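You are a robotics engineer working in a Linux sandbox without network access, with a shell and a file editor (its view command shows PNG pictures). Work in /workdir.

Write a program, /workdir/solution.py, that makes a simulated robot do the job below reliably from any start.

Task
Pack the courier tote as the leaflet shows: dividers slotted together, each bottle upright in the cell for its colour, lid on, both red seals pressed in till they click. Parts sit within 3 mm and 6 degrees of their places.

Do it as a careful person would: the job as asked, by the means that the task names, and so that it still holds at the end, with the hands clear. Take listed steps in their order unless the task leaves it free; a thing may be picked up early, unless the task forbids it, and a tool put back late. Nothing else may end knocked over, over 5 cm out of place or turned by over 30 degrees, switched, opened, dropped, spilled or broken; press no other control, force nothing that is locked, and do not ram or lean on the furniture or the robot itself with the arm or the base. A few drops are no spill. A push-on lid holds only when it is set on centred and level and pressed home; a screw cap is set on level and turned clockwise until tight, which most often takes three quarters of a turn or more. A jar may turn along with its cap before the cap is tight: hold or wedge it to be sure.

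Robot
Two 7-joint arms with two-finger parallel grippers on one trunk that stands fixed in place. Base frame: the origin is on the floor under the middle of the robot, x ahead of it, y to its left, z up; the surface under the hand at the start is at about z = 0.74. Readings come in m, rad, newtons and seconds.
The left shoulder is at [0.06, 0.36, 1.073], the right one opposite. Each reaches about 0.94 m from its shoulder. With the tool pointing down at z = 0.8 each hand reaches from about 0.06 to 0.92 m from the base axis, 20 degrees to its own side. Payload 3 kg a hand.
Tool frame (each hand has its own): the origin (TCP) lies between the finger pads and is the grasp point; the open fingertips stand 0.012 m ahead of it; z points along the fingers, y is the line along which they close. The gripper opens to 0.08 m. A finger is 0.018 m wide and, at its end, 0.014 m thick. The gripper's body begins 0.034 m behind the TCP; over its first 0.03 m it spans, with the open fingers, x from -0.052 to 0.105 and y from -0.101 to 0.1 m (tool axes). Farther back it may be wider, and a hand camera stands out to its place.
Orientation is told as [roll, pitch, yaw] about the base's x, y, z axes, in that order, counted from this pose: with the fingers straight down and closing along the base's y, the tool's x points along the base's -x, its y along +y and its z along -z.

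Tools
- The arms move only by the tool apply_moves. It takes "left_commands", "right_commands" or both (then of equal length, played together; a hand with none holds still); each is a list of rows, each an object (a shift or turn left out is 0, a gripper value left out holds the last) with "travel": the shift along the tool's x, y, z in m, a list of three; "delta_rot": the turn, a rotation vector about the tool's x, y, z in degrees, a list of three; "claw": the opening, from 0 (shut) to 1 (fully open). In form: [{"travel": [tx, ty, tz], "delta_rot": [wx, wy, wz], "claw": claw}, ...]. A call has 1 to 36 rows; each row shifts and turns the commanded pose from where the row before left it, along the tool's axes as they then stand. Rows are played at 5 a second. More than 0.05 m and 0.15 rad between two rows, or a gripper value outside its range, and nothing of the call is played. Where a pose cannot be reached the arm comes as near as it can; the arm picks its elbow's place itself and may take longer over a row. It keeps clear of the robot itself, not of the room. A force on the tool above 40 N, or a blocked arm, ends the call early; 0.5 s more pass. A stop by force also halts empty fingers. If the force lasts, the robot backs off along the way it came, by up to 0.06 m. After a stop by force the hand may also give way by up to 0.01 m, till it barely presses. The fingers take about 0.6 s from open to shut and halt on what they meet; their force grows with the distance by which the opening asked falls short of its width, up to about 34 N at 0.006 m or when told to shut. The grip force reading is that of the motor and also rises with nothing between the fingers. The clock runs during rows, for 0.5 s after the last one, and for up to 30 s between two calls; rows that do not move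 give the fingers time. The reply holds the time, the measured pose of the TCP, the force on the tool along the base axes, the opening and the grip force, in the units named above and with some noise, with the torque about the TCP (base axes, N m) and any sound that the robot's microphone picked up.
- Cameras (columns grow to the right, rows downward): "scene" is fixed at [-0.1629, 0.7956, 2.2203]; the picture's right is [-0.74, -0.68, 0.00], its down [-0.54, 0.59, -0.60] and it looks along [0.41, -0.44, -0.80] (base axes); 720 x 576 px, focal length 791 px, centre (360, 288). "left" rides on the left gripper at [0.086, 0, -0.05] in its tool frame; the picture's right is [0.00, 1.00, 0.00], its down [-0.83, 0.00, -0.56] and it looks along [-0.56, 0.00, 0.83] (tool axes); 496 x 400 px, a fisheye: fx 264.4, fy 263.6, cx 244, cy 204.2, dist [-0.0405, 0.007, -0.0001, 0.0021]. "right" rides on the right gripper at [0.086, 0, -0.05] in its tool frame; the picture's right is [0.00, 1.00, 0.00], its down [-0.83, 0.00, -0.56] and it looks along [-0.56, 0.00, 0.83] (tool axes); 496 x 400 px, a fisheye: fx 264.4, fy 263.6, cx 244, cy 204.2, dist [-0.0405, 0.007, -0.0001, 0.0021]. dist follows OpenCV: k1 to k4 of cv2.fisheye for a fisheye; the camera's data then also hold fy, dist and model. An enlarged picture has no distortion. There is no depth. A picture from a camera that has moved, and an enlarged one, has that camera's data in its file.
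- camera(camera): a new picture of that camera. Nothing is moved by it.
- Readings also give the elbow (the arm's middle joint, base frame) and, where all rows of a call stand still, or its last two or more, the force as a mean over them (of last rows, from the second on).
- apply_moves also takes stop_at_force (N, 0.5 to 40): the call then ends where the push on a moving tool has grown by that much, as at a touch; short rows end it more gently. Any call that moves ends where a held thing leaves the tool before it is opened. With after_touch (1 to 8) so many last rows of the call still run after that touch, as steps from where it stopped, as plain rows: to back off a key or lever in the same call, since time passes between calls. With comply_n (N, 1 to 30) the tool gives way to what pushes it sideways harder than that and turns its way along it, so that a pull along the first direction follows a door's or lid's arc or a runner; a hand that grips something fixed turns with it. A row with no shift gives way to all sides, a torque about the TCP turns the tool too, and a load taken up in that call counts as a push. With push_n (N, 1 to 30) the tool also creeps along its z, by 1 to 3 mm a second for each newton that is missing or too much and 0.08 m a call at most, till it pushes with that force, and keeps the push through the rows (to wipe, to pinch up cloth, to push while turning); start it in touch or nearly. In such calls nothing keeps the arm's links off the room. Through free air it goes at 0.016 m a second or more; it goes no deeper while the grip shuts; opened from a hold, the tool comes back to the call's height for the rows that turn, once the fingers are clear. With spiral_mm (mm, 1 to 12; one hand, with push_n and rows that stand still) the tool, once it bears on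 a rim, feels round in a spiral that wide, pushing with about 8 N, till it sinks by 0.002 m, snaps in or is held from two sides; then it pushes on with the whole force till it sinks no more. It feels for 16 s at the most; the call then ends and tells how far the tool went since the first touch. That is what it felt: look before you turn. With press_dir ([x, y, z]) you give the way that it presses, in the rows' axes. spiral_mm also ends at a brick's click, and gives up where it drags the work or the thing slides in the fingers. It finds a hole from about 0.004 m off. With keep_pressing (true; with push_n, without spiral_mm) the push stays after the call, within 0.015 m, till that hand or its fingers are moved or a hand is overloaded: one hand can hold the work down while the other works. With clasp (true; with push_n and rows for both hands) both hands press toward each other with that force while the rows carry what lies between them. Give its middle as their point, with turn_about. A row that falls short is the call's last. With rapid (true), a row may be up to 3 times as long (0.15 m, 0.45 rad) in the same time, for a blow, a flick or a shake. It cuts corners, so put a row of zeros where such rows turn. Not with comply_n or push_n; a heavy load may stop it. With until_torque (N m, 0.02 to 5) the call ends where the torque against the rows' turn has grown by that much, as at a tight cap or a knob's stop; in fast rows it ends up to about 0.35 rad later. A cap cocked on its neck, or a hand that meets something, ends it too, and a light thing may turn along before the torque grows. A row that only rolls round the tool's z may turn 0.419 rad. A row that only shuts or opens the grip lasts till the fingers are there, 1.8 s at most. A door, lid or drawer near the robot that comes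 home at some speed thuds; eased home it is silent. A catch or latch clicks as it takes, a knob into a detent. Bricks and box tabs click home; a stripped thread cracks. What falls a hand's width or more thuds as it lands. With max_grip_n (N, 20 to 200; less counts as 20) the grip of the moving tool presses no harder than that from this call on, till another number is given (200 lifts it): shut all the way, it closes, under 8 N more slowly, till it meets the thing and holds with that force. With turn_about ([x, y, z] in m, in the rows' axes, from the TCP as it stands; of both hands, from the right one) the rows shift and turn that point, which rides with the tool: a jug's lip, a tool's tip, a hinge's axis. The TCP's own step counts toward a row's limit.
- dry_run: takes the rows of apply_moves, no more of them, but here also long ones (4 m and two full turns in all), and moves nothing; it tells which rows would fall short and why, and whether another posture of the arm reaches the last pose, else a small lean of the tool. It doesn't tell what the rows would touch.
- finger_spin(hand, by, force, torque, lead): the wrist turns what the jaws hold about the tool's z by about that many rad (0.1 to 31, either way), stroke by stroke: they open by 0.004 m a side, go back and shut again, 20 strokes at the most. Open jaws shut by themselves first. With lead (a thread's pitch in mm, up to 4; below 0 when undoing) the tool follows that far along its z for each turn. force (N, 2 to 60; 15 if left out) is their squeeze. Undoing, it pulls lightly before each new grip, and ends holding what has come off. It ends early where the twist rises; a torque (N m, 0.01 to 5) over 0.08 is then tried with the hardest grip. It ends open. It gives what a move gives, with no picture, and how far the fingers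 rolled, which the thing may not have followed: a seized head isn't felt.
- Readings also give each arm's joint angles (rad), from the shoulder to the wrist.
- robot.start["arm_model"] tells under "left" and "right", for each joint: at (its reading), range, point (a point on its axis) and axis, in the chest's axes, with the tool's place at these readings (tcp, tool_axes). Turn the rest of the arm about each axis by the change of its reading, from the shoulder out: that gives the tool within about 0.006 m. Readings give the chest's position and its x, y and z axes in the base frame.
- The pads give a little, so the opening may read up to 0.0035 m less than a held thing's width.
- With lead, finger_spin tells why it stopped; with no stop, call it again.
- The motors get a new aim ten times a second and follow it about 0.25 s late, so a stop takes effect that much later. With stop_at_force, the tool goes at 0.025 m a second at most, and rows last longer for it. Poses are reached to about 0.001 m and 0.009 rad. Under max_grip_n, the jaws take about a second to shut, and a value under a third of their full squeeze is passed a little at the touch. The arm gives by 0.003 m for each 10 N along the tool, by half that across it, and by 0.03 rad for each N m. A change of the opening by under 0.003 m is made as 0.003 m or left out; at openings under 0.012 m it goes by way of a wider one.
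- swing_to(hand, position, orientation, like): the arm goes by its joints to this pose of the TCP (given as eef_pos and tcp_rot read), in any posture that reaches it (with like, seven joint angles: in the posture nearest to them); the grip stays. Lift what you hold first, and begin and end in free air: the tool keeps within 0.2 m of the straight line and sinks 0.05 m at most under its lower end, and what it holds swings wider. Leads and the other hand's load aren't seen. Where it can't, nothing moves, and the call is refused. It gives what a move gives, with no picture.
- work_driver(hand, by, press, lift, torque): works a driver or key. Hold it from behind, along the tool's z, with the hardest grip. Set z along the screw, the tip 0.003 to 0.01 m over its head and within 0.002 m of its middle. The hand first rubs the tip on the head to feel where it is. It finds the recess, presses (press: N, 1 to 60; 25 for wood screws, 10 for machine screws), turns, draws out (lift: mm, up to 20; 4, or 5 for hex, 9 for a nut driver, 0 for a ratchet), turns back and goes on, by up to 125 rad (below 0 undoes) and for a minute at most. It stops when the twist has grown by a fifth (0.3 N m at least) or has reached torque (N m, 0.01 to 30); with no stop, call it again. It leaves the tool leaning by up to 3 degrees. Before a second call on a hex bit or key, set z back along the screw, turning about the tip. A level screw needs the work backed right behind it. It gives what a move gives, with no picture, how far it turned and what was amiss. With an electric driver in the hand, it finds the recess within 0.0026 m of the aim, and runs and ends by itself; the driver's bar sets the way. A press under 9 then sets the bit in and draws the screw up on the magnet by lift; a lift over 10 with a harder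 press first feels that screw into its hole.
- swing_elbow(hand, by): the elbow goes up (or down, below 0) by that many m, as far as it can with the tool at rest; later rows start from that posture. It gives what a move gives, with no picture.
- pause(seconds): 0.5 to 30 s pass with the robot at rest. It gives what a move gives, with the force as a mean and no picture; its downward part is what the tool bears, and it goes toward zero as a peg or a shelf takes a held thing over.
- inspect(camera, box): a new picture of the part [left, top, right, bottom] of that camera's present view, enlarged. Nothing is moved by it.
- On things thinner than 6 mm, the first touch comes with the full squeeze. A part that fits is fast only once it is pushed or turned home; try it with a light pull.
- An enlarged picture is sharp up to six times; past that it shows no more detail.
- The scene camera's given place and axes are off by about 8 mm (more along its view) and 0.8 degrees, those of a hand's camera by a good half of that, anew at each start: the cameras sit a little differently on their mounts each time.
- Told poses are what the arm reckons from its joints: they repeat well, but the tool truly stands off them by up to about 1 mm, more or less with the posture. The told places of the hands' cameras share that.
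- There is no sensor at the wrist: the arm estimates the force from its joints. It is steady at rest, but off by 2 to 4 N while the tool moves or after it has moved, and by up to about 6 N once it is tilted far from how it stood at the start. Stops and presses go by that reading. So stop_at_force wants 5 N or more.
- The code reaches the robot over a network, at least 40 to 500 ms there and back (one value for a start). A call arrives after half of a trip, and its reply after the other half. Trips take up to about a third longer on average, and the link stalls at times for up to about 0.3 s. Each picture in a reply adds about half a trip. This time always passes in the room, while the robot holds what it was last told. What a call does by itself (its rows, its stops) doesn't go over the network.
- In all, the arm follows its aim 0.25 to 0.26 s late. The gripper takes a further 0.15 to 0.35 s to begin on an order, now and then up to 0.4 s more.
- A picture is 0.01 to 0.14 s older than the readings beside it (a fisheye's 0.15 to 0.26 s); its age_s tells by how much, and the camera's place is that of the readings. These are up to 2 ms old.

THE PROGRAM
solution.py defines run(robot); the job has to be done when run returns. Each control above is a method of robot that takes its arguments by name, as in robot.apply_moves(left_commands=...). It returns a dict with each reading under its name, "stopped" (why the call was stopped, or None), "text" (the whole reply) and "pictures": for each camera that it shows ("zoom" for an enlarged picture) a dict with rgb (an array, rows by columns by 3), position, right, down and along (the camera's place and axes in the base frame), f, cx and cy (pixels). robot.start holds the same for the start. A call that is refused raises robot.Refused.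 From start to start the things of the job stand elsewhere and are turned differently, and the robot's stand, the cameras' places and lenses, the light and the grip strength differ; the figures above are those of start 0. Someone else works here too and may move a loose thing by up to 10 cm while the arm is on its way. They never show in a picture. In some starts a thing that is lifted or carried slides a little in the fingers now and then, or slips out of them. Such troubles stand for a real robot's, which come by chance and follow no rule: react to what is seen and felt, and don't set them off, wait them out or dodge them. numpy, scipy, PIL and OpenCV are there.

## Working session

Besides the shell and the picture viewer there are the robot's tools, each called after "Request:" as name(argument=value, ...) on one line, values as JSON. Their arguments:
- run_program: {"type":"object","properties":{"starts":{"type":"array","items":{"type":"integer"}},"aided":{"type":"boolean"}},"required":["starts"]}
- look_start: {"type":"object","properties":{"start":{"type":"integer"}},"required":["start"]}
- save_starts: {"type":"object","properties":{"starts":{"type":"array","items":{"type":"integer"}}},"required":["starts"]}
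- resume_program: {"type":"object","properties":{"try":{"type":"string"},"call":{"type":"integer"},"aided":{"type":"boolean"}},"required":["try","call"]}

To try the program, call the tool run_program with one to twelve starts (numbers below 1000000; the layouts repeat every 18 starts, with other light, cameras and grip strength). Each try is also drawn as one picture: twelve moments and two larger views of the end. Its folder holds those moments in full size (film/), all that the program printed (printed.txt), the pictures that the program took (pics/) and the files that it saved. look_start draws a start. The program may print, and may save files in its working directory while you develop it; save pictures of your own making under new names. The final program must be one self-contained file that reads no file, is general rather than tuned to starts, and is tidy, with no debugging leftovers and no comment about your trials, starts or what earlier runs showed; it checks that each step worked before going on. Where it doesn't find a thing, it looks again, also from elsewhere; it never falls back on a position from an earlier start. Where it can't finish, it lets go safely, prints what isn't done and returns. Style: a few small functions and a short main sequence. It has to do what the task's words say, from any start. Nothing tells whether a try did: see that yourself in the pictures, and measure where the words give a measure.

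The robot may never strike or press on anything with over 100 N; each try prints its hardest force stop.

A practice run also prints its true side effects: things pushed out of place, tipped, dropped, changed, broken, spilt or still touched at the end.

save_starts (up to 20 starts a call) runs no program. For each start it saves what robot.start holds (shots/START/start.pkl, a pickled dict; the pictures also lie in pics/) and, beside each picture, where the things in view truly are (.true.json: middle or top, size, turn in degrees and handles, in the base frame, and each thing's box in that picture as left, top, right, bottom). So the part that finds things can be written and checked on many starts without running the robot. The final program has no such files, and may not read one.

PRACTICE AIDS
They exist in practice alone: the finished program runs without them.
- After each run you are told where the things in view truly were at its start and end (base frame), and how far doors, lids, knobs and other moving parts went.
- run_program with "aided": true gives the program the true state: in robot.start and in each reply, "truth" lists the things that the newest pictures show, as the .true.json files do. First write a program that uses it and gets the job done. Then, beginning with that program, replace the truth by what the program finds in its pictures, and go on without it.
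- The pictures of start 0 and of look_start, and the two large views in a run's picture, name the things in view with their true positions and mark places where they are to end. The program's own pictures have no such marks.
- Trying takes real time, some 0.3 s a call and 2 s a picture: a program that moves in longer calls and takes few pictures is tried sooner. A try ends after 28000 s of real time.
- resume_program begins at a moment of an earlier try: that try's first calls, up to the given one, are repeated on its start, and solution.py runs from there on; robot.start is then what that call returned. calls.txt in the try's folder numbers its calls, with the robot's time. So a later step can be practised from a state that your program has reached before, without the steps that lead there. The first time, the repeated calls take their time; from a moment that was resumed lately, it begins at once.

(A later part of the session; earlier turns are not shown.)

Request:
run_program(starts=[56,57,58,59,60,61,62,63,64,65,66,68], aided=true)

```text
start 56: the program ran to its end; ended at 991 s after 596 calls; force stops 0; side effects: none; picture: runs/027_start56/film.png
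truly, at the start (base frame, m): courier tote middle [0.686, 0.077, 0.789], turned 89.0 degrees; long divider middle [0.749, 0.402, 0.775], turned -105.0 degrees; short divider middle [0.622, 0.437, 0.775], turned -105.0 degrees; short divider middle [0.665, 0.426, 0.775], turned -105.0 degrees; short divider middle [0.707, 0.414, 0.775], turned -105.0 degrees; green bottle middle [0.521, 0.029, 0.783], turned -79.0 degrees; green bottle middle [0.649, -0.159, 0.783], turned -69.0 degrees; orange bottle middle [0.548, 0.113, 0.783], turned -112.0 degrees; orange bottle middle [0.662, 0.258, 0.783], turned -56.0 degrees; purple bottle middle [0.83, -0.122, 0.783], turned 3.0 degrees; purple bottle middle [0.813, -0.207, 0.783], turned 17.0 degrees; pink bottle middle [0.471, -0.111, 0.783], turned -18.0 degrees; pink bottle middle [0.562, -0.041, 0.783], turned -151.0 degrees; tote lid middle [0.853, 0.102, 0.753], turned -74.0 degrees; red seal middle [0.87, 0.481, 0.748], turned 29.0 degrees; red seal middle [0.886, 0.323, 0.748], turned 88.0 degrees
truly, at the end (base frame, m): courier tote middle [0.687, 0.076, 0.789], turned 89.0 degrees; tote lid middle [0.687, 0.076, 0.845], turned 89.0 degrees; red seal middle [0.689, 0.189, 0.839], turned 99.0 degrees; red seal middle [0.685, -0.037, 0.839], turned -127.0 degrees; scanner battery middle [0.56, 0.8, 0.746], turned -87.0 degrees; guide spool middle [0.66, -0.71, 0.766], turned -90.0 degrees; scanner battery middle [0.648, 0.8, 0.746], turned -90.0 degrees; unwinder base middle [0.71, -0.55, 0.795], turned -90.0 degrees; slotted block middle [0.681, 0.4, 0.753], turned -105.0 degrees; green bush middle [0.65, -0.39, 0.746], turned -90.0 degrees
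The tote is packed and sealed.
sim 991 s, cpu 37 s, 596 calls, 124 views

start 57: the program ran to its end; ended at 974 s after 651 calls; force stops 0; side effects: none; picture: runs/027_start57/film.png
truly, at the start (base frame, m): courier tote middle [0.694, 0.048, 0.789], turned -85.0 degrees; long divider middle [0.843, 0.35, 0.775], turned -61.0 degrees; short divider middle [0.727, 0.287, 0.775], turned -61.0 degrees; short divider middle [0.766, 0.308, 0.775], turned -61.0 degrees; short divider middle [0.804, 0.329, 0.775], turned -61.0 degrees; green bottle middle [0.574, -0.318, 0.783], turned -1.0 degrees; green bottle middle [0.791, -0.333, 0.783], turned -24.0 degrees; orange bottle middle [0.722, -0.24, 0.783], turned 141.0 degrees; orange bottle middle [0.482, -0.041, 0.783], turned -158.0 degrees; purple bottle middle [0.721, -0.141, 0.783], turned 87.0 degrees; purple bottle middle [0.661, -0.31, 0.783], turned -51.0 degrees; pink bottle middle [0.564, -0.392, 0.783], turned 126.0 degrees; pink bottle middle [0.588, -0.092, 0.783], turned 61.0 degrees; tote lid middle [0.857, 0.033, 0.753], turned -90.0 degrees; red seal middle [0.554, 0.177, 0.748], turned 131.0 degrees; red seal middle [0.539, 0.087, 0.748], turned 75.0 degrees
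truly, at the end (base frame, m): courier tote middle [0.694, 0.049, 0.789], turned -86.0 degrees; tote lid middle [0.695, 0.049, 0.845], turned -86.0 degrees; red seal middle [0.686, 0.162, 0.839], turned 170.0 degrees; red seal middle [0.703, -0.063, 0.839], turned 106.0 degrees; scanner battery middle [0.56, 0.7, 0.746], turned -87.0 degrees; green bush middle [0.65, -0.49, 0.746], turned -90.0 degrees; scanner battery middle [0.648, 0.7, 0.746], turned -90.0 degrees; unwinder base middle [0.71, -0.65, 0.795], turned -90.0 degrees; guide spool middle [0.66, -0.81, 0.766], turned -90.0 degrees
Starting this step over: the seal is not where it was.
The tote is packed and sealed.
sim 974 s, cpu 46 s, 651 calls, 153 views

start 58: the program ran to its end; ended at 1043 s after 660 calls; force stops 0; side effects: none; picture: runs/027_start58/film.png
truly, at the start (base frame, m): courier tote middle [0.535, -0.002, 0.789], turned 69.0 degrees; long divider middle [0.741, 0.245, 0.775], turned -90.0 degrees; short divider middle [0.609, 0.245, 0.775], turned -90.0 degrees; short divider middle [0.653, 0.245, 0.775], turned -90.0 degrees; short divider middle [0.697, 0.245, 0.775], turned -90.0 degrees; green bottle middle [0.722, -0.17, 0.783], turned -106.0 degrees; green bottle middle [0.788, -0.332, 0.783], turned 65.0 degrees; orange bottle middle [0.553, -0.352, 0.783], turned -172.0 degrees; orange bottle middle [0.775, -0.266, 0.783], turned -120.0 degrees; purple bottle middle [0.546, -0.445, 0.783], turned -22.0 degrees; purple bottle middle [0.594, -0.274, 0.783], turned -172.0 degrees; pink bottle middle [0.675, -0.399, 0.783], turned -44.0 degrees; pink bottle middle [0.603, -0.189, 0.783], turned -82.0 degrees; tote lid middle [0.826, -0.029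, 0.753], turned -87.0 degrees; red seal middle [0.676, 0.346, 0.748], turned -40.0 degrees; red seal middle [0.68, -0.052, 0.748], turned 5.0 degrees
truly, at the end (base frame, m): courier tote middle [0.538, -0.003, 0.789], turned 69.0 degrees; tote lid middle [0.538, -0.002, 0.845], turned -111.0 degrees; red seal middle [0.579, 0.103, 0.839], turned 22.0 degrees; red seal middle [0.497, -0.108, 0.839], turned -65.0 degrees; scanner battery middle [0.51, 0.65, 0.746], turned -87.0 degrees; green bush middle [0.6, -0.54, 0.746], turned -90.0 degrees; scanner battery middle [0.598, 0.65, 0.746], turned -90.0 degrees; unwinder base middle [0.66, -0.7, 0.795], turned -90.0 degrees; guide spool middle [0.61, -0.86, 0.766], turned -90.0 degrees; scanner battery middle [0.7, 0.685, 0.746], turned -91.0 degrees; grey platter middle [0.71, -0.51, 0.754], turned -90.0 degrees
Starting this step over: the seal is not where it was.
The tote is packed and sealed.
sim 1042 s, cpu 48 s, 660 calls, 150 views

start 59: the program ran to its end; ended at 799 s after 550 calls; force stops 0; side effects: none; picture: runs/027_start59/film.png
truly, at the start (base frame, m): courier tote middle [0.575, 0.178, 0.789], turned -12.0 degrees; long divider middle [0.805, 0.413, 0.775], turned -90.0 degrees; short divider middle [0.673, 0.414, 0.775], turned -90.0 degrees; short divider middle [0.717, 0.414, 0.775], turned -90.0 degrees; short divider middle [0.761, 0.414, 0.775], turned -90.0 degrees; green bottle middle [0.661, -0.094, 0.783], turned 116.0 degrees; green bottle middle [0.433, -0.201, 0.783], turned -169.0 degrees; orange bottle middle [0.608, -0.023, 0.783], turned 132.0 degrees; orange bottle middle [0.641, -0.187, 0.783], turned -169.0 degrees; purple bottle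 middle [0.835, -0.223, 0.783], turned 123.0 degrees; purple bottle middle [0.582, -0.234, 0.783], turned 93.0 degrees; pink bottle middle [0.454, -0.017, 0.783], turned -151.0 degrees; pink bottle middle [0.756, -0.14, 0.783], turned -62.0 degrees; tote lid middle [0.783, 0.078, 0.753], turned -93.0 degrees; red seal middle [0.516, 0.331, 0.748], turned 24.0 degrees; red seal middle [0.517, 0.474, 0.748], turned 65.0 degrees
truly, at the end (base frame, m): courier tote middle [0.574, 0.178, 0.789], turned -12.0 degrees; tote lid middle [0.575, 0.177, 0.845], turned -11.0 degrees; red seal middle [0.464, 0.2, 0.839], turned 65.0 degrees; red seal middle [0.685, 0.155, 0.839], turned 65.0 degrees; guide spool middle [0.61, -0.71, 0.766], turned -90.0 degrees; scanner battery middle [0.51, 0.8, 0.746], turned -87.0 degrees; unwinder base middle [0.66, -0.55, 0.795], turned -90.0 degrees; scanner battery middle [0.598, 0.8, 0.746], turned -90.0 degrees; green bush middle [0.6, -0.39, 0.746], turned -90.0 degrees; narrow label roll middle [0.72, -0.73, 0.76], turned -90.0 degrees
The tote is packed and sealed.
sim 799 s, cpu 34 s, 550 calls, 118 views

start 60: the program ran to its end; ended at 884 s after 594 calls; force stops 0; side effects: none; picture: runs/027_start60/film.png
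truly, at the start (base frame, m): courier tote middle [0.571, 0.037, 0.789], turned -89.0 degrees; long divider middle [0.741, 0.295, 0.775], turned -90.0 degrees; short divider middle [0.609, 0.295, 0.775], turned -90.0 degrees; short divider middle [0.653, 0.295, 0.775], turned -90.0 degrees; short divider middle [0.697, 0.295, 0.775], turned -90.0 degrees; green bottle middle [0.676, -0.178, 0.783], turned 113.0 degrees; green bottle middle [0.801, -0.319, 0.783], turned 128.0 degrees; orange bottle middle [0.678, -0.268, 0.783], turned -176.0 degrees; orange bottle middle [0.69, 0.04, 0.783], turned 91.0 degrees; purple bottle middle [0.45, -0.257, 0.783], turned 5.0 degrees; purple bottle middle [0.802, -0.184, 0.783], turned -74.0 degrees; pink bottle middle [0.599, -0.362, 0.783], turned -10.0 degrees; pink bottle middle [0.689, 0.11, 0.783], turned 177.0 degrees; tote lid middle [0.805, 0.02, 0.753], turned -90.0 degrees; red seal middle [0.479, 0.232, 0.748], turned -56.0 degrees; red seal middle [0.548, 0.303, 0.748], turned -128.0 degrees
truly, at the end (base frame, m): courier tote middle [0.574, 0.039, 0.789], turned -89.0 degrees; tote lid middle [0.574, 0.038, 0.845], turned -89.0 degrees; red seal middle [0.572, 0.152, 0.839], turned 109.0 degrees; red seal middle [0.576, -0.074, 0.839], turned 46.0 degrees; scanner battery middle [0.598, 0.7, 0.746], turned -90.0 degrees; green bush middle [0.6, -0.49, 0.746], turned -90.0 degrees; unwinder base middle [0.66, -0.65, 0.795], turned -90.0 degrees; guide spool middle [0.61, -0.81, 0.766], turned -90.0 degrees; scanner battery middle [0.7, 0.735, 0.746], turned -91.0 degrees
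The tote is packed and sealed.
sim 884 s, cpu 43 s, 594 calls, 124 views

start 61: the program ran to its end; ended at 1024 s after 654 calls; force stops 0; side effects: none; picture: runs/027_start61/film.png
truly, at the start (base frame, m): courier tote middle [0.628, 0.002, 0.789], turned -86.0 degrees; long divider middle [0.675, 0.276, 0.775], turned -89.0 degrees; short divider middle [0.543, 0.273, 0.775], turned -89.0 degrees; short divider middle [0.587, 0.274, 0.775], turned -89.0 degrees; short divider middle [0.631, 0.275, 0.775], turned -89.0 degrees; green bottle middle [0.512, -0.15, 0.783], turned 91.0 degrees; green bottle middle [0.425, -0.113, 0.783], turned -95.0 degrees; orange bottle middle [0.678, -0.222, 0.783], turned -83.0 degrees; orange bottle middle [0.442, 0.018, 0.783], turned 90.0 degrees; purple bottle middle [0.603, -0.35, 0.783], turned 177.0 degrees; purple bottle middle [0.504, -0.433, 0.783], turned -103.0 degrees; pink bottle middle [0.453, -0.289, 0.783], turned -106.0 degrees; pink bottle middle [0.531, 0.018, 0.783], turned 3.0 degrees; tote lid middle [0.755, 0.02, 0.753], turned -90.0 degrees; red seal middle [0.757, 0.257, 0.748], turned 134.0 degrees; red seal middle [0.444, 0.158, 0.748], turned -140.0 degrees
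truly, at the end (base frame, m): courier tote middle [0.627, 0.0, 0.789], turned -86.0 degrees; tote lid middle [0.627, -0.001, 0.845], turned 94.0 degrees; red seal middle [0.636, -0.113, 0.839], turned -90.0 degrees; red seal middle [0.619, 0.112, 0.839], turned 65.0 degrees; scanner battery middle [0.46, 0.7, 0.746], turned -87.0 degrees; green bush middle [0.55, -0.49, 0.746], turned -90.0 degrees; scanner battery middle [0.548, 0.7, 0.746], turned -90.0 degrees; unwinder base middle [0.61, -0.65, 0.795], turned -90.0 degrees; guide spool middle [0.56, -0.81, 0.766], turned -90.0 degrees; scanner battery middle [0.65, 0.735, 0.746], turned -91.0 degrees; grey platter middle [0.66, -0.46, 0.754], turned -90.0 degrees; narrow label roll middle [0.67, -0.83, 0.76], turned -90.0 degrees; red brake ring middle [0.73, -0.7, 0.745], turned -90.0 degrees; orange flange middle [0.75, -0.575, 0.753], turned -90.0 degrees
Starting this step over: the divider did not go in.
The tote is packed and sealed.
sim 1024 s, cpu 58 s, 654 calls, 153 views

start 62: the program ran to its end; ended at 1047 s after 572 calls; force stops 0; side effects: none; picture: runs/027_start62/film.png
truly, at the start (base frame, m): courier tote middle [0.509, -0.095, 0.789], turned -17.0 degrees; long divider middle [0.697, 0.298, 0.775], turned -95.0 degrees; short divider middle [0.566, 0.31, 0.775], turned -95.0 degrees; short divider middle [0.609, 0.306, 0.775], turned -95.0 degrees; short divider middle [0.653, 0.302, 0.775], turned -95.0 degrees; green bottle middle [0.627, -0.332, 0.783], turned -142.0 degrees; green bottle middle [0.666, -0.253, 0.783], turned 164.0 degrees; orange bottle middle [0.506, -0.399, 0.783], turned 86.0 degrees; orange bottle middle [0.502, -0.266, 0.783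], turned 160.0 degrees; purple bottle middle [0.851, -0.277, 0.783], turned -24.0 degrees; purple bottle middle [0.74, -0.322, 0.783], turned -155.0 degrees; pink bottle middle [0.611, -0.419, 0.783], turned 142.0 degrees; pink bottle middle [0.663, 0.046, 0.783], turned 22.0 degrees; tote lid middle [0.801, -0.039, 0.753], turned -74.0 degrees; red seal middle [0.559, 0.14, 0.748], turned -119.0 degrees; red seal middle [0.652, 0.124, 0.748], turned 6.0 degrees
truly, at the end (base frame, m): courier tote middle [0.512, -0.096, 0.789], turned -17.0 degrees; tote lid middle [0.512, -0.096, 0.845], turned -17.0 degrees; red seal middle [0.62, -0.129, 0.839], turned 45.0 degrees; red seal middle [0.404, -0.063, 0.839], turned 60.0 degrees; scanner battery middle [0.51, 0.7, 0.746], turned -87.0 degrees; scanner battery middle [0.598, 0.7, 0.746], turned -90.0 degrees; green bush middle [0.6, -0.49, 0.746], turned -90.0 degrees; unwinder base middle [0.66, -0.65, 0.795], turned -90.0 degrees; guide spool middle [0.61, -0.81, 0.766], turned -90.0 degrees; scanner battery middle [0.7, 0.735, 0.746], turned -91.0 degrees; grey platter middle [0.71, -0.46, 0.754], turned -90.0 degrees
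The tote is packed and sealed.
sim 1047 s, cpu 38 s, 572 calls, 119 views

start 63: the program ran to its end; ended at 957 s after 569 calls; force stops 0; side effects: none; picture: runs/027_start63/film.png
truly, at the start (base frame, m): courier tote middle [0.618, 0.031, 0.789], turned -90.0 degrees; long divider middle [0.58, 0.343, 0.775], turned -53.0 degrees; short divider middle [0.475, 0.264, 0.775], turned -53.0 degrees; short divider middle [0.51, 0.291, 0.775], turned -53.0 degrees; short divider middle [0.545, 0.317, 0.775], turned -53.0 degrees; green bottle middle [0.784, -0.296, 0.783], turned 158.0 degrees; green bottle middle [0.625, -0.208, 0.783], turned 33.0 degrees; orange bottle middle [0.48, -0.023, 0.783], turned 0.0 degrees; orange bottle middle [0.561, -0.283, 0.783], turned 49.0 degrees; purple bottle middle [0.613, -0.358, 0.783], turned -37.0 degrees; purple bottle middle [0.656, -0.28, 0.783], turned -176.0 degrees; pink bottle middle [0.536, -0.156, 0.783], turned 167.0 degrees; pink bottle middle [0.709, -0.21, 0.783], turned 171.0 degrees; tote lid middle [0.757, 0.056, 0.753], turned -89.0 degrees; red seal middle [0.529, 0.109, 0.748], turned -143.0 degrees; red seal middle [0.781, 0.27, 0.748], turned 63.0 degrees
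truly, at the end (base frame, m): courier tote middle [0.619, 0.03, 0.789], turned -90.0 degrees; tote lid middle [0.619, 0.03, 0.845], turned 90.0 degrees; red seal middle [0.618, -0.083, 0.839], turned -125.0 degrees; red seal middle [0.62, 0.143, 0.839], turned 90.0 degrees; scanner battery middle [0.46, 0.7, 0.746], turned -87.0 degrees; scanner battery middle [0.548, 0.7, 0.746], turned -90.0 degrees; green bush middle [0.55, -0.49, 0.746], turned -90.0 degrees; unwinder base middle [0.61, -0.65, 0.795], turned -90.0 degrees; guide spool middle [0.56, -0.81, 0.766], turned -90.0 degrees; scanner battery middle [0.65, 0.735, 0.746], turned -91.0 degrees; grey platter middle [0.66, -0.46, 0.754], turned -90.0 degrees; slotted block middle [0.54, 0.288, 0.753], turned -53.0 degrees
The tote is packed and sealed.
sim 957 s, cpu 35 s, 569 calls, 120 views

start 64: the program ran to its end; ended at 1385 s after 783 calls; force stops 0; side effects: none; picture: runs/027_start64/film.png
truly, at the start (base frame, m): courier tote middle [0.52, 0.056, 0.789], turned 156.0 degrees; long divider middle [0.771, 0.339, 0.775], turned -86.0 degrees; short divider middle [0.64, 0.331, 0.775], turned -86.0 degrees; short divider middle [0.683, 0.334, 0.775], turned -86.0 degrees; short divider middle [0.727, 0.336, 0.775], turned -86.0 degrees; green bottle middle [0.619, -0.346, 0.783], turned 127.0 degrees; green bottle middle [0.503, -0.319, 0.783], turned -117.0 degrees; orange bottle middle [0.71, -0.257, 0.783], turned 35.0 degrees; orange bottle middle [0.451, -0.084, 0.783], turned 27.0 degrees; purple bottle middle [0.518, -0.104, 0.783], turned 98.0 degrees; purple bottle middle [0.782, -0.139, 0.783], turned 75.0 degrees; pink bottle middle [0.553, -0.192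, 0.783], turned -178.0 degrees; pink bottle middle [0.808, -0.207, 0.783], turned 71.0 degrees; tote lid middle [0.775, 0.057, 0.753], turned 98.0 degrees; red seal middle [0.576, 0.442, 0.748], turned -3.0 degrees; red seal middle [0.555, 0.194, 0.748], turned -61.0 degrees
truly, at the end (base frame, m): courier tote middle [0.52, 0.056, 0.789], turned 157.0 degrees; tote lid middle [0.521, 0.056, 0.845], turned 157.0 degrees; red seal middle [0.417, 0.1, 0.839], turned 73.0 degrees; red seal middle [0.624, 0.011, 0.839], turned -136.0 degrees; scanner battery middle [0.598, 0.75, 0.746], turned -90.0 degrees; guide spool middle [0.61, -0.76, 0.766], turned -90.0 degrees; green bush middle [0.6, -0.44, 0.746], turned -90.0 degrees; unwinder base middle [0.66, -0.6, 0.795], turned -90.0 degrees
Starting this step over: the seal did not go in.
Starting this step over: the seal did not go in.
The tote is packed and sealed.
sim 1385 s, cpu 61 s, 783 calls, 196 views

start 65: the program ran to its end; ended at 863 s after 595 calls; force stops 0; side effects: none; picture: runs/027_start65/film.png
truly, at the start (base frame, m): courier tote middle [0.424, -0.002, 0.789], turned -30.0 degrees; long divider middle [0.672, 0.25, 0.775], turned -90.0 degrees; short divider middle [0.54, 0.25, 0.775], turned -90.0 degrees; short divider middle [0.584, 0.25, 0.775], turned -90.0 degrees; short divider middle [0.628, 0.25, 0.775], turned -90.0 degrees; green bottle middle [0.568, -0.193, 0.783], turned 48.0 degrees; green bottle middle [0.61, -0.416, 0.783], turned -7.0 degrees; orange bottle middle [0.629, 0.002, 0.783], turned 92.0 degrees; orange bottle middle [0.775, -0.359, 0.783], turned 165.0 degrees; purple bottle middle [0.761, -0.2, 0.783], turned -129.0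 degrees; purple bottle middle [0.673, -0.278, 0.783], turned 63.0 degrees; pink bottle middle [0.401, -0.178, 0.783], turned -98.0 degrees; pink bottle middle [0.489, -0.329, 0.783], turned -44.0 degrees; tote lid middle [0.755, -0.03, 0.753], turned -90.0 degrees; red seal middle [0.704, 0.373, 0.748], turned -109.0 degrees; red seal middle [0.449, 0.196, 0.748], turned 91.0 degrees
truly, at the end (base frame, m): courier tote middle [0.424, -0.002, 0.789], turned -30.0 degrees; tote lid middle [0.424, -0.002, 0.845], turned -30.0 degrees; red seal middle [0.522, -0.059, 0.839], turned -95.0 degrees; red seal middle [0.326, 0.054, 0.839], turned -178.0 degrees; scanner battery middle [0.46, 0.65, 0.746], turned -87.0 degrees; green bush middle [0.55, -0.54, 0.746], turned -90.0 degrees; scanner battery middle [0.548, 0.65, 0.746], turned -90.0 degrees; unwinder base middle [0.61, -0.7, 0.795], turned -90.0 degrees; grey platter middle [0.66, -0.51, 0.754], turned -90.0 degrees; guide spool middle [0.56, -0.86, 0.766], turned -90.0 degrees; orange flange middle [0.75, -0.625, 0.753], turned -90.0 degrees
The tote is packed and sealed.
sim 862 s, cpu 44 s, 595 calls, 124 views

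start 66: the program ran to its end; ended at 1006 s after 554 calls; force stops 0; side effects: none; picture: runs/027_start66/film.png
truly, at the start (base frame, m): courier tote middle [0.678, 0.151, 0.789], turned -93.0 degrees; long divider middle [0.76, 0.413, 0.775], turned -98.0 degrees; short divider middle [0.629, 0.431, 0.775], turned -98.0 degrees; short divider middle [0.673, 0.425, 0.775], turned -98.0 degrees; short divider middle [0.716, 0.419, 0.775], turned -98.0 degrees; green bottle middle [0.574, -0.303, 0.783], turned -168.0 degrees; green bottle middle [0.769, -0.139, 0.783], turned 84.0 degrees; orange bottle middle [0.435, -0.115, 0.783], turned -79.0 degrees; orange bottle middle [0.542, 0.213, 0.783], turned 117.0 degrees; purple bottle middle [0.57, -0.16, 0.783], turned -135.0 degrees; purple bottle middle [0.849, -0.178, 0.783], turned 54.0 degrees; pink bottle middle [0.624, -0.082, 0.783], turned 120.0 degrees; pink bottle middle [0.543, 0.065, 0.783], turned 78.0 degrees; tote lid middle [0.817, 0.114, 0.753], turned -91.0 degrees; red seal middle [0.462, 0.254, 0.748], turned -113.0 degrees; red seal middle [0.495, 0.325, 0.748], turned -174.0 degrees
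truly, at the end (base frame, m): courier tote middle [0.681, 0.149, 0.789], turned -93.0 degrees; tote lid middle [0.682, 0.148, 0.845], turned 87.0 degrees; red seal middle [0.687, 0.262, 0.839], turned 91.0 degrees; red seal middle [0.676, 0.036, 0.839], turned -76.0 degrees; guide spool middle [0.61, -0.71, 0.766], turned -90.0 degrees; unwinder base middle [0.66, -0.55, 0.795], turned -90.0 degrees; green bush middle [0.6, -0.39, 0.746], turned -90.0 degrees; narrow label roll middle [0.72, -0.73, 0.76], turned -90.0 degrees; slotted block middle [0.693, 0.402, 0.753], turned -98.0 degrees
The tote is packed and sealed.
sim 1006 s, cpu 32 s, 554 calls, 118 views

start 68: the program ran to its end; ended at 952 s after 593 calls; force stops 0; side effects: none; picture: runs/027_start68/film.png
truly, at the start (base frame, m): courier tote middle [0.701, 0.059, 0.789], turned -96.0 degrees; long divider middle [0.774, 0.319, 0.775], turned -109.0 degrees; short divider middle [0.649, 0.362, 0.775], turned -109.0 degrees; short divider middle [0.691, 0.348, 0.775], turned -109.0 degrees; short divider middle [0.733, 0.334, 0.775], turned -109.0 degrees; green bottle middle [0.71, -0.15, 0.783], turned 26.0 degrees; green bottle middle [0.793, -0.326, 0.783], turned 92.0 degrees; orange bottle middle [0.528, -0.245, 0.783], turned 146.0 degrees; orange bottle middle [0.57, -0.025, 0.783], turned 140.0 degrees; purple bottle middle [0.79, -0.132, 0.783], turned -24.0 degrees; purple bottle middle [0.795, -0.227, 0.783], turned -175.0 degrees; pink bottle middle [0.631, -0.13, 0.783], turned -79.0 degrees; pink bottle middle [0.607, -0.229, 0.783], turned -171.0 degrees; tote lid middle [0.853, 0.053, 0.753], turned -96.0 degrees; red seal middle [0.853, 0.292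, 0.748], turned -132.0 degrees; red seal middle [0.6, 0.141, 0.748], turned 85.0 degrees
truly, at the end (base frame, m): courier tote middle [0.703, 0.055, 0.789], turned -96.0 degrees; tote lid middle [0.703, 0.055, 0.845], turned -96.0 degrees; red seal middle [0.714, 0.168, 0.839], turned 58.0 degrees; red seal middle [0.691, -0.057, 0.839], turned -178.0 degrees; scanner battery middle [0.56, 0.7, 0.746], turned -87.0 degrees; scanner battery middle [0.648, 0.7, 0.746], turned -90.0 degrees; green bush middle [0.65, -0.49, 0.746], turned -90.0 degrees; unwinder base middle [0.71, -0.65, 0.795], turned -90.0 degrees; guide spool middle [0.66, -0.81, 0.766], turned -90.0 degrees
The tote is packed and sealed.
sim 952 s, cpu 38 s, 593 calls, 122 views
```

```bash
cd /workdir; cat cells.py; python3 cells.py 027; grep -n -B14 "NOTE" runs/027_start61/trace.txt | cut -c1-230
```

```text
from off import *
allv=[]
for d in sorted(glob.glob('/workdir/runs/%s_start*'%sys.argv[1]),key=lambda s:int(s.split('start')[1])):
    L=rawlog(d.split('/')[-1]); best=None
    for e in L:
        tote=[x for x in e['truth'] if 'courier' in x['name']]
        if not tote: continue
        b=[x for x in e['truth'] if 'bottle' in x['name'] and abs(x['centre'][2]-0.787)<0.002 and np.linalg.norm(np.subtract(x['centre'],tote[0]['centre']))<0.1]
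        dv=[x for x in e['truth'] if 'divider' in x['name'] and np.linalg.norm(np.subtract(x['centre'],tote[0]['centre']))<0.07]
        if best is None or len(b)>=len(best[1]): best=(tote[0],b,dv)
    t,b,dv=best; 
    inv=np.linalg.inv(frame(t['centre'],t['yaw'])); o=[]
    for x in b:
        p=apply(inv,x['centre'])[:2]*1000; c=(np.floor(p/50)+.5)*50; o.append('%s%s(%.1f,%.1f)'%('*' if np.linalg.norm(p-c)>2.2 else '',x['name'][:2],*(p-c))); allv.append(np.linalg.norm(p-c))
    print(d.split('/')[-1],' '.join(o))
print(len(allv),np.percentile(allv,[50,75,90,97,100]).round(1))
027_start56 gr(0.8,-0.6) gr(0.2,0.6) or(0.9,-0.9) or(-0.9,-0.1) pu(0.1,0.1) pu(0.9,-0.1) pi(1.1,-0.6) pi(-1.1,1.6)
027_start57 gr(1.1,0.1) gr(-0.1,-0.2) or(0.2,0.7) or(-0.2,0.3) pu(-0.3,-0.2) pu(0.4,1.2) pi(-0.5,0.7) pi(-0.4,0.3)
027_start58 gr(0.2,-0.4) gr(0.7,0.8) or(0.1,0.5) or(1.1,-1.0) pu(0.8,-0.4) pu(0.5,-0.1) pi(0.1,-0.2) pi(-1.1,-0.2)
027_start59 gr(1.6,0.2) gr(0.4,0.2) or(-0.6,-0.4) or(-0.4,0.2) pu(1.0,-1.2) pu(1.2,0.6) pi(0.2,-0.0) pi(0.8,0.2)
027_start60 gr(0.4,-0.3) gr(-0.4,1.3) or(-1.4,0.5) or(0.4,0.6) pu(-0.6,0.4) pu(-1.4,-0.4) pi(-0.4,-0.3) pi(0.4,-0.7)
027_start61 gr(1.0,0.8) gr(1.1,0.1) or(-1.1,1.4) or(1.2,0.6) pu(-0.3,-0.2) pu(0.3,0.2) pi(1.5,0.6) pi(-0.5,-0.7)
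027_start62 *gr(0.3,2.5) gr(0.1,-0.3) or(-0.2,0.8) or(0.6,1.4) pu(-0.4,0.8) pu(1.1,0.4) pi(-1.4,0.3) pi(0.1,0.3)
027_start63 *gr(0.0,3.0) gr(-1.0,0.0) *or(-2.0,1.0) or(-1.0,1.0) pu(-1.0,0.0) pu(-1.0,-0.0) pi(0.0,1.0) pi(-1.0,-0.0)
027_start64 gr(-0.5,0.6) gr(0.5,-0.6) or(-0.6,-0.5) or(-0.3,0.1) pu(-0.5,0.6) pu(0.5,-0.6) pi(-0.9,-1.1) pi(0.9,1.1)
027_start65 gr(1.4,0.6) gr(-0.0,-1.0) or(0.3,1.2) or(0.6,-0.7) pu(0.7,0.6) pu(-0.3,0.8) pi(1.0,-0.8) pi(-0.5,-0.1)
027_start66 gr(-0.3,0.9) gr(1.1,1.1) or(0.7,0.4) or(0.3,-0.3) pu(0.7,-0.2) pu(-0.7,0.2) pi(0.4,0.9) pi(0.6,0.1)
027_start68 gr(0.1,1.0) gr(-0.3,1.0) or(-0.5,0.2) or(0.5,-0.2) pu(-0.8,0.4) pu(-0.4,1.4) pi(0.9,0.4) pi(-0.2,1.7)
96 [0.9 1.2 1.6 2.  3. ]
49- 221.5 lowered off [-0.1, 0.5, -0.8] [-0.36, -0.0, -0.11] F [-1.4, -0.4, 0.0]
50- 227.5 joints left [0.2, 0.7, 0.4, 1.7, -0.3, 0.9, 0.2]
51- 235.7   call 143 apply_moves stopped: stopped in row 17 (left hand): the force on the tool changed by as much as was asked; the commanded pose now l []
52- 235.7 pressed off [-0.1, -0.8, 0.4] [-0.15, -0.11, -0.11] F [0.2, -1.1, 0.7]
53- 235.7 ===== call 143 pack_divider (-66, 50)
54- 235.7 plan left short divider score 4.26 [543.4, 272.0, 802.0] y-88.7 p0.0 r0.0 -> [624.7, 50.2, 818.0] y3.7 p0.0 r0.0
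55- 239.1 joints left [-0.3, 0.3, 0.5, 2.2, -0.2, 0.7, -1.2]
56- 240.4 measure #35 rack [609.6, 273.4, 740.0] yaw 1.40 moved [0.2, -0.1, 0.0] 0.07 seen 1.00 
57- 250.5 gripped #36 [543.5, 271.8, 802.0] y-88.6 p-0.3 r0.1 w 2.7 expect [543.6, 271.8, 775.0] top 805.0 TRUE short divider [543.0, 273.0, 775.0] yaw -89.0 tilt 0 z [0.745, 0.805]
58- 257.5 joints left [0.1, 0.5, 0.5, 1.8, -0.3, 0.9, 0.7]
59- 258.8 measure #37 tote [627.7, 0.2, 740.0] yaw 93.81 moved [-0.2, -0.1, 0.0] 0.07 seen 1.00 TRUE courier tote [627.0, 1.0, 789.0] yaw -86.0 tilt 0 z [0.74, 0.838]
60- 258.8 brought #38 [624.8, 51.1, 943.6] y3.9 p-0.5 r-0.1 w 2.7 expect [624.9, 51.1, 916.6] top 946.8 TRUE short divider [624.0, 51.0, 917.0] yaw 4.0 tilt 0 z [0.886, 0.947]
61- 263.6   call 162 apply_moves stopped: stopped in row 5 (left hand): the force on the tool changed by as much as was asked; the commanded pose now li []
62- 263.6 lowered off [0.1, -0.2, 70.8] [-0.03, 0.29, 0.23] F [0.2, 0.8, -0.4]
63: 263.6 NOTE the divider did not go in
```

```bash
cd /workdir && awk '/press_seal/{f=1} f' runs/027_start64/trace.txt | grep -v joints | cut -c1-250
```

```text
 828.4 ===== call 470 press_seal (113,)
 832.0 measure #101 lid [520.4, 56.8, 832.0] yaw 156.82 moved [0.7, 0.2, 0.0] 0.14 seen 1.00 TRUE tote lid [521.0, 56.0, 845.0] yaw 157.0 tilt 0 z [0.832, 0.859]
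 832.0 plan left seal score 4.40 [584.4, 441.4, 753.5] y-3.1 p0.0 r0.0 -> [460.0, -132.0, 753.5] y-135.0 p0.0 r0.0
 843.9 measure #102 seal [584.9, 441.5, 748.0] yaw 177.21 moved [0.5, 0.1, 0.0] 0.31 seen 0.98 TRUE red seal [576.0, 442.0, 748.0] yaw -3.0 tilt 91 z [0.74, 0.756]
 850.2 measure #103 seal [584.9, 441.6, 748.0] yaw 177.31 moved [-0.1, 0.1, 0.0] 0.10 seen 0.96 TRUE red seal [576.0, 442.0, 748.0] yaw -3.0 tilt 91 z [0.74, 0.756]
 857.4 gripped #104 [585.1, 442.2, 753.5] y-2.7 p0.2 r-0.3 w 14.5 expect [575.1, 442.2, 747.9] top 755.9 TRUE red seal [575.0, 443.0, 748.0] yaw -78.0 tilt 91 z [0.74, 0.757]
 868.9 brought #105 [461.1, -131.4, 803.4] y-134.9 p0.2 r0.2 w 14.5 expect [465.8, -126.7, 797.8] top 805.8 TRUE red seal [468.0, -125.0, 798.0] yaw 149.0 tilt 91 z [0.789, 0.807]
 875.5   call 494 apply_moves stopped: stopped in row 5 (left hand): the force on the tool changed by as much as was asked; the commanded pose now li []
 875.5 lowered off [-0.5, -0.3, -0.4] [0.01, -0.29, -0.23] F [-2.1, -1.1, 2.4]
 878.9 plan left seal score 4.40 [458.6, -133.4, 756.4] y-135.0 p42.0 r0.0 -> [421.8, 107.9, 859.0] y-128.2 p-48.0 r0.0
 883.9 measure #106 lid [520.5, 56.6, 832.0] yaw 156.88 moved [0.1, -0.1, 0.0] 0.06 seen 0.99 TRUE tote lid [521.0, 56.0, 845.0] yaw 157.0 tilt 0 z [0.832, 0.859]
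 889.1 measure #107 seal [457.8, -130.7, 748.0] yaw 45.50 moved [-2.2, 1.3, 0.0] 0.50 seen 0.85 TRUE red seal [465.0, -124.0, 748.0] yaw 137.0 tilt 91 z [0.738, 0.758]
 895.4 measure #108 seal [457.8, -130.6, 748.0] yaw 45.48 moved [0.1, 0.0, 0.0] -0.02 seen 0.86 TRUE red seal [465.0, -124.0, 748.0] yaw 137.0 tilt 91 z [0.738, 0.758]
 902.6 gripped #109 [456.7, -132.6, 756.7] y-134.6 p41.8 r-0.4 w 14.5 expect [462.6, -126.3, 748.0] top 756.0 TRUE red seal [465.0, -124.0, 748.0] yaw 137.0 tilt 91 z [0.738, 0.759]
 912.2 brought #110 [421.5, 107.3, 898.9] y-128.0 p-47.9 r-0.2 w 14.3 expect [416.1, 100.5, 886.7] top 904.7 TRUE red seal [417.0, 100.0, 888.0] yaw 72.0 tilt 1 z [0.869, 0.906]
 912.2 slide 0.3 [ 0.4 -0.7  0.6] 1.0561797752808988
 920.1 lowered off [-0.7, 0.3, -0.1] [0.12, -0.01, -0.11] F [-2.5, 2.3, 0.2]
 929.4 measure #112 lid [520.5, 56.7, 832.0] yaw 156.79 moved [0.0, 0.1, 0.0] -0.09 seen 1.00 TRUE tote lid [521.0, 56.0, 845.0] yaw 157.0 tilt 0 z [0.832, 0.859]
 939.2   call 530 apply_moves stopped: stopped in row 10 (left hand): the force on the tool changed by as much as was asked; the commanded pose now l []
 939.2 pressed off [-0.1, -0.3, 1.7] [0.14, 0.11, 0.11] F [-0.6, 0.3, 2.4]
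 940.9 pushed 22 [0.4171 0.1004 0.8702] [-2.9, 3.3, 20.1]
 942.6   call 532 apply_moves stopped: None ['heard: snap']
 942.6 pushed 26 [0.4173 0.1004 0.8692] [-7.4, 6.8, 26.6]
 942.6 ===== call 532 press_seal (-113,)
 952.3 swung left [-0.044, -0.422, -0.55, 2.531, -0.26, 0.997, -0.405]
 957.6 measure #113 lid [520.9, 56.5, 832.0] yaw 156.82 moved [0.3, -0.2, 0.0] 0.02 seen 1.00 TRUE tote lid [521.0, 56.0, 845.0] yaw 157.0 tilt 0 z [0.832, 0.859]
 957.6 plan left seal score 3.32 [559.3, 186.1, 753.5] y-90.5 p0.0 r0.0 -> [460.0, -132.0, 753.5] y-120.0 p0.0 r0.0
 966.0 measure #114 seal [559.5, 186.6, 748.0] yaw 119.68 moved [0.3, 0.5, 0.0] 0.13 seen 0.97 TRUE red seal [555.0, 194.0, 748.0] yaw -61.0 tilt 91 z [0.74, 0.756]
 972.4 measure #115 seal [559.7, 186.3, 748.0] yaw 119.65 moved [0.2, -0.3, 0.0] -0.02 seen 0.96 TRUE red seal [555.0, 194.0, 748.0] yaw -61.0 tilt 91 z [0.74, 0.756]
 979.3 gripped #116 [559.3, 185.9, 753.9] y-90.2 p0.1 r-0.4 w 19.7 expect [557.4, 193.2, 748.0] top 756.0 TRUE red seal [555.0, 194.0, 748.0] yaw 3.0 tilt 91 z [0.74, 0.756]
 988.6 brought #117 [459.8, -132.7, 804.2] y-120.2 p-0.2 r0.3 w 14.7 expect [460.0, -122.4, 798.3] top 806.3 TRUE red seal [465.0, -124.0, 799.0] yaw -27.0 tilt 90 z [0.79, 0.807]
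 995.5 lowered off [-0.1, -0.1, -0.4] [-0.21, 0.12, 0.0] F [0.0, -0.4, 1.1]
 999.0 plan left seal score 3.88 [460.0, -134.0, 756.4] y-90.0 p42.0 r0.0 -> [629.9, 18.7, 859.0] y-128.2 p-48.0 r0.0
1004.0 measure #118 lid [520.5, 56.4, 832.0] yaw 156.87 moved [-0.3, -0.1, 0.0] 0.06 seen 0.97 TRUE tote lid [521.0, 56.0, 845.0] yaw 157.0 tilt 0 z [0.832, 0.859]
1009.4 measure #119 seal [458.8, -131.7, 748.0] yaw 60.62 moved [-1.2, 0.3, 0.0] -29.38 seen 0.97 TRUE red seal [463.0, -123.0, 748.0] yaw 162.0 tilt 91 z [0.739, 0.757]
1016.2 measure #120 seal [458.9, -131.7, 748.0] yaw 60.62 moved [0.0, -0.0, 0.0] -0.00 seen 0.96 TRUE red seal [463.0, -123.0, 748.0] yaw 162.0 tilt 91 z [0.739, 0.757]
1023.2 gripped #121 [457.6, -133.2, 756.1] y-119.5 p42.3 r-0.5 w 14.7 expect [460.3, -124.5, 748.0] top 756.0 TRUE red seal [463.0, -123.0, 749.0] yaw -37.0 tilt 91 z [0.74, 0.758]
1033.0 brought #122 [629.5, 18.6, 897.8] y-128.0 p-47.6 r-0.5 w 14.7 expect [624.5, 12.3, 885.9] top 903.9 TRUE red seal [625.0, 13.0, 887.0] yaw 47.0 tilt 1 z [0.869, 0.905]
1033.0 slide -0.9 [0.8 0.4 0.7] 1.0
1040.4   call 585 apply_moves stopped: stopped in row 9 (left hand): the force on the tool changed by as much as was asked; the commanded pose now li []
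1040.4 lowered off [0.4, -0.2, 8.6] [0.13, 0.22, 0.0] F [-0.8, -0.3, 0.4]
1040.4 NOTE the seal did not go in
1050.7 brought #126 [458.3, -133.3, 806.6] y-119.6 p42.2 r-0.2 w 14.7 expect [461.0, -124.7, 798.5] top 806.5 TRUE red seal [465.0, -122.0, 800.0] yaw -35.0 tilt 91 z [0.791, 0.809]
1057.6 lowered off [0.4, 0.3, -0.8] [0.38, -0.17, -0.11] F [0.3, -0.9, 0.9]
1137.0 stock [('rack', [0.706, 0.315, 0.753], 1.0), ('seal', [0.461, -0.124, 0.748], 0.98)]
1137.0 ===== call 649 press_seal (-113,)
1151.5 measure #151 lid [520.7, 56.4, 832.0] yaw 156.84 moved [0.3, 0.2, 0.0] 0.06 seen 1.00 TRUE tote lid [521.0, 56.0, 845.0] yaw 157.0 tilt 0 z [0.832, 0.859]
1151.5 plan left seal score 4.40 [458.3, -132.5, 756.4] y-118.8 p42.0 r0.0 -> [625.8, 20.3, 859.0] y-98.2 p-48.0 r0.0
1156.9 measure #152 lid [520.7, 56.4, 832.0] yaw 156.91 moved [0.0, 0.0, 0.0] 0.07 seen 0.97 TRUE tote lid [521.0, 56.0, 845.0] yaw 157.0 tilt 0 z [0.832, 0.859]
1162.1 measure #153 seal [461.2, -128.2, 748.0] yaw 61.49 moved [2.0, 2.5, 0.0] 0.30 seen 0.73 TRUE red seal [465.0, -122.0, 748.0] yaw -33.0 tilt 91 z [0.739, 0.757]
1168.5 measure #154 seal [460.4, -129.8, 748.0] yaw 61.32 moved [-0.8, -1.6, 0.0] -0.17 seen 0.89 TRUE red seal [465.0, -122.0, 748.0] yaw -33.0 tilt 91 z [0.739, 0.757]
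1175.4 gripped #155 [459.4, -132.2, 756.5] y-118.5 p42.1 r-0.2 w 14.7 expect [462.2, -122.8, 748.0] top 756.0 TRUE red seal [465.0, -122.0, 749.0] yaw -33.0 tilt 91 z [0.739, 0.758]
1185.1 brought #156 [626.5, 21.0, 899.5] y-98.2 p-47.9 r0.0 w 14.7 expect [625.3, 12.6, 886.9] top 904.9 TRUE red seal [625.0, 13.0, 888.0] yaw 72.0 tilt 1 z [0.87, 0.906]
1185.1 slide -0.9 [0.4 0.9 0.4] 0.9340659340659341
1192.4   call 677 apply_moves stopped: stopped in row 9 (left hand): the force on the tool changed by as much as was asked; the commanded pose now li []
1192.4 lowered off [0.2, 0.0, 8.2] [-0.12, -0.01, -0.0] F [-1.2, 1.8, 1.3]
1192.4 NOTE the seal did not go in
1202.7 brought #160 [458.9, -132.6, 805.4] y-118.4 p42.4 r0.0 w 14.7 expect [461.8, -123.2, 796.9] top 805.0 TRUE red seal [465.0, -121.0, 798.0] yaw -34.0 tilt 91 z [0.788, 0.807]
1209.3 lowered off [-0.1, 0.1, -0.7] [0.3, 0.12, -0.06] F [1.5, -0.8, 1.5]
1256.3 swung right [-0.045, -0.421, -0.548, 2.531, -0.258, 0.993, -0.412]
1294.6 stock [('rack', [0.706, 0.315, 0.753], 0.98), ('seal', [0.461, -0.122, 0.748], 0.96)]
1294.6 ===== call 744 press_seal (-113,)
1310.6 measure #188 lid [520.8, 56.4, 832.0] yaw 156.84 moved [0.4, 0.3, 0.0] 0.03 seen 1.00 TRUE tote lid [521.0, 56.0, 845.0] yaw 157.0 tilt 0 z [0.832, 0.859]
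1310.6 plan left seal score 4.05 [458.2, -131.2, 756.4] y-118.5 p42.0 r0.0 -> [619.4, 5.3, 859.0] y51.8 p-48.0 r0.0
1316.5 measure #189 lid [520.5, 56.3, 832.0] yaw 156.81 moved [-0.3, -0.1, 0.0] -0.03 seen 0.97 TRUE tote lid [521.0, 56.0, 845.0] yaw 157.0 tilt 0 z [0.832, 0.859]
1324.7 measure #190 seal [461.0, -128.2, 748.0] yaw 62.03 moved [1.9, 1.3, 0.0] 0.53 seen 0.79 TRUE red seal [465.0, -120.0, 748.0] yaw -33.0 tilt 91 z [0.739, 0.757]
1331.1 measure #191 seal [461.1, -128.1, 748.0] yaw 61.91 moved [0.1, 0.0, 0.0] -0.12 seen 0.88 TRUE red seal [465.0, -120.0, 748.0] yaw -33.0 tilt 91 z [0.739, 0.757]
1338.5 gripped #192 [460.3, -129.9, 756.1] y-118.3 p42.2 r-0.2 w 14.7 expect [462.8, -121.1, 748.0] top 756.0 TRUE red seal [465.0, -120.0, 749.0] yaw -33.0 tilt 91 z [0.739, 0.758]
1351.0 brought #193 [619.7, 5.3, 898.3] y51.9 p-47.6 r-0.1 w 14.7 expect [624.7, 11.7, 886.4] top 904.4 TRUE red seal [624.0, 11.0, 887.0] yaw -137.0 tilt 1 z [0.869, 0.905]
1351.0 slide 0.2 [-0.4  0.6  0.4] 1.1111111111111112
1358.7 lowered off [-0.0, 0.4, -0.2] [0.1, -0.47, -0.0] F [2.2, -2.4, 0.8]
1367.8 measure #195 lid [520.6, 56.4, 832.0] yaw 156.81 moved [0.1, 0.1, 0.0] 0.01 seen 0.98 TRUE tote lid [521.0, 56.0, 845.0] yaw 157.0 tilt 0 z [0.832, 0.859]
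1378.0   call 781 apply_moves stopped: stopped in row 12 (left hand): the force on the tool changed by as much as was asked; the commanded pose now l []
1378.0 pressed off [0.4, 0.0, 1.9] [-0.14, 0.11, 0.23] F [-1.4, -0.6, 0.4]
1379.7   call 782 apply_moves stopped: None ['heard: snap']
1379.7 pushed 22 [0.6249 0.012  0.8696] [-6.3, 2.0, 21.4]
```

```bash
cd /workdir && for s in 62 63; do awk '/check_cells/{f=1} /close_lid/{f=0} f' runs/027_start$s/trace.txt | grep -v joints | cut -c1-200 | grep -E "green|off_c|tote" | head -40; echo; done | grep -B1 -A1 green; grep -h off_centre runs/027_*/trace.txt | python3 -c "
import sys,re,numpy as np
v=[np.linalg.norm([float(x) for x in re.findall(r'-?\d+\.\d*',l.split('[')[1])][:2]) for l in sys.stdin]; v=np.array(v); print(len(v),np.percentile(v,[50,75,90,95,100]).round(1),(v>2).sum(),((v>2)&(v<2.4)).sum())"; grep -c rocked runs/027_*/trace.txt
```

```text
 763.5 measure #89 tote [510.2, -95.0, 740.0] yaw 163.05 moved [-0.2, 0.1, 0.0] -0.03 seen 0.89 TRUE courier tote [510.0, -96.0, 789.0] yaw -17.0 tilt 0 z [0.74, 0.838]
 763.5 measure #89 green bottle [589.1, -93.6, 744.0] yaw 163.05 moved [-0.1, -0.6, 0.0] 0.00 seen 1.00 TRUE green bottle [589.0, -94.0, 787.0] yaw -168.0 tilt 0 z [0.744, 0.831]
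 763.5 off_centre [0.1 0.6 0. ]
 767.0 measure #90 tote [510.2, -95.3, 740.0] yaw 163.06 moved [0.0, -0.2, 0.0] 0.01 seen 0.88 TRUE courier tote [510.0, -96.0, 789.0] yaw -17.0 tilt 0 z [0.74, 0.838]
 767.0 measure #90 green bottle [432.3, -95.9, 744.0] yaw 163.06 moved [1.1, 1.4, 0.0] 0.00 seen 1.00 TRUE green bottle [432.0, -97.0, 787.0] yaw -113.0 tilt 0 z [0.744, 0.831]
 767.0 off_centre [-1.1 -1.4  0. ]
--
 699.2 measure #90 tote [620.0, 30.9, 740.0] yaw 89.49 moved [0.2, -0.1, 0.0] 0.01 seen 0.98 TRUE courier tote [619.0, 30.0, 789.0] yaw -91.0 tilt 0 z [0.74, 0.838]
 699.2 measure #90 green bottle [644.8, -43.5, 744.0] yaw 89.49 moved [0.5, 0.8, 0.0] 0.00 seen 1.00 TRUE green bottle [644.0, -44.0, 787.0] yaw 167.0 tilt 0 z [0.744, 0.831]
 699.2 off_centre [-0.5 -0.8  0. ]
 702.3 measure #91 tote [619.9, 31.0, 740.0] yaw 89.47 moved [-0.1, 0.1, 0.0] -0.02 seen 0.97 TRUE courier tote [619.0, 30.0, 789.0] yaw -91.0 tilt 0 z [0.74, 0.838]
 702.3 measure #91 green bottle [597.3, 105.9, 744.0] yaw 89.47 moved [1.7, -0.3, 0.0] 0.00 seen 1.00 TRUE green bottle [597.0, 105.0, 787.0] yaw -68.0 tilt 0 z [0.744, 0.831]
 702.3 off_centre [-1.7  0.3  0. ]
192 [0.8 1.1 1.3 1.5 1.9] 0 0
runs/027_start56/trace.txt:0
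runs/027_start57/trace.txt:0
runs/027_start58/trace.txt:0
runs/027_start59/trace.txt:0
runs/027_start60/trace.txt:0
runs/027_start61/trace.txt:0
runs/027_start62/trace.txt:0
runs/027_start63/trace.txt:0
runs/027_start64/trace.txt:0
runs/027_start65/trace.txt:0
runs/027_start66/trace.txt:0
runs/027_start68/trace.txt:0
```

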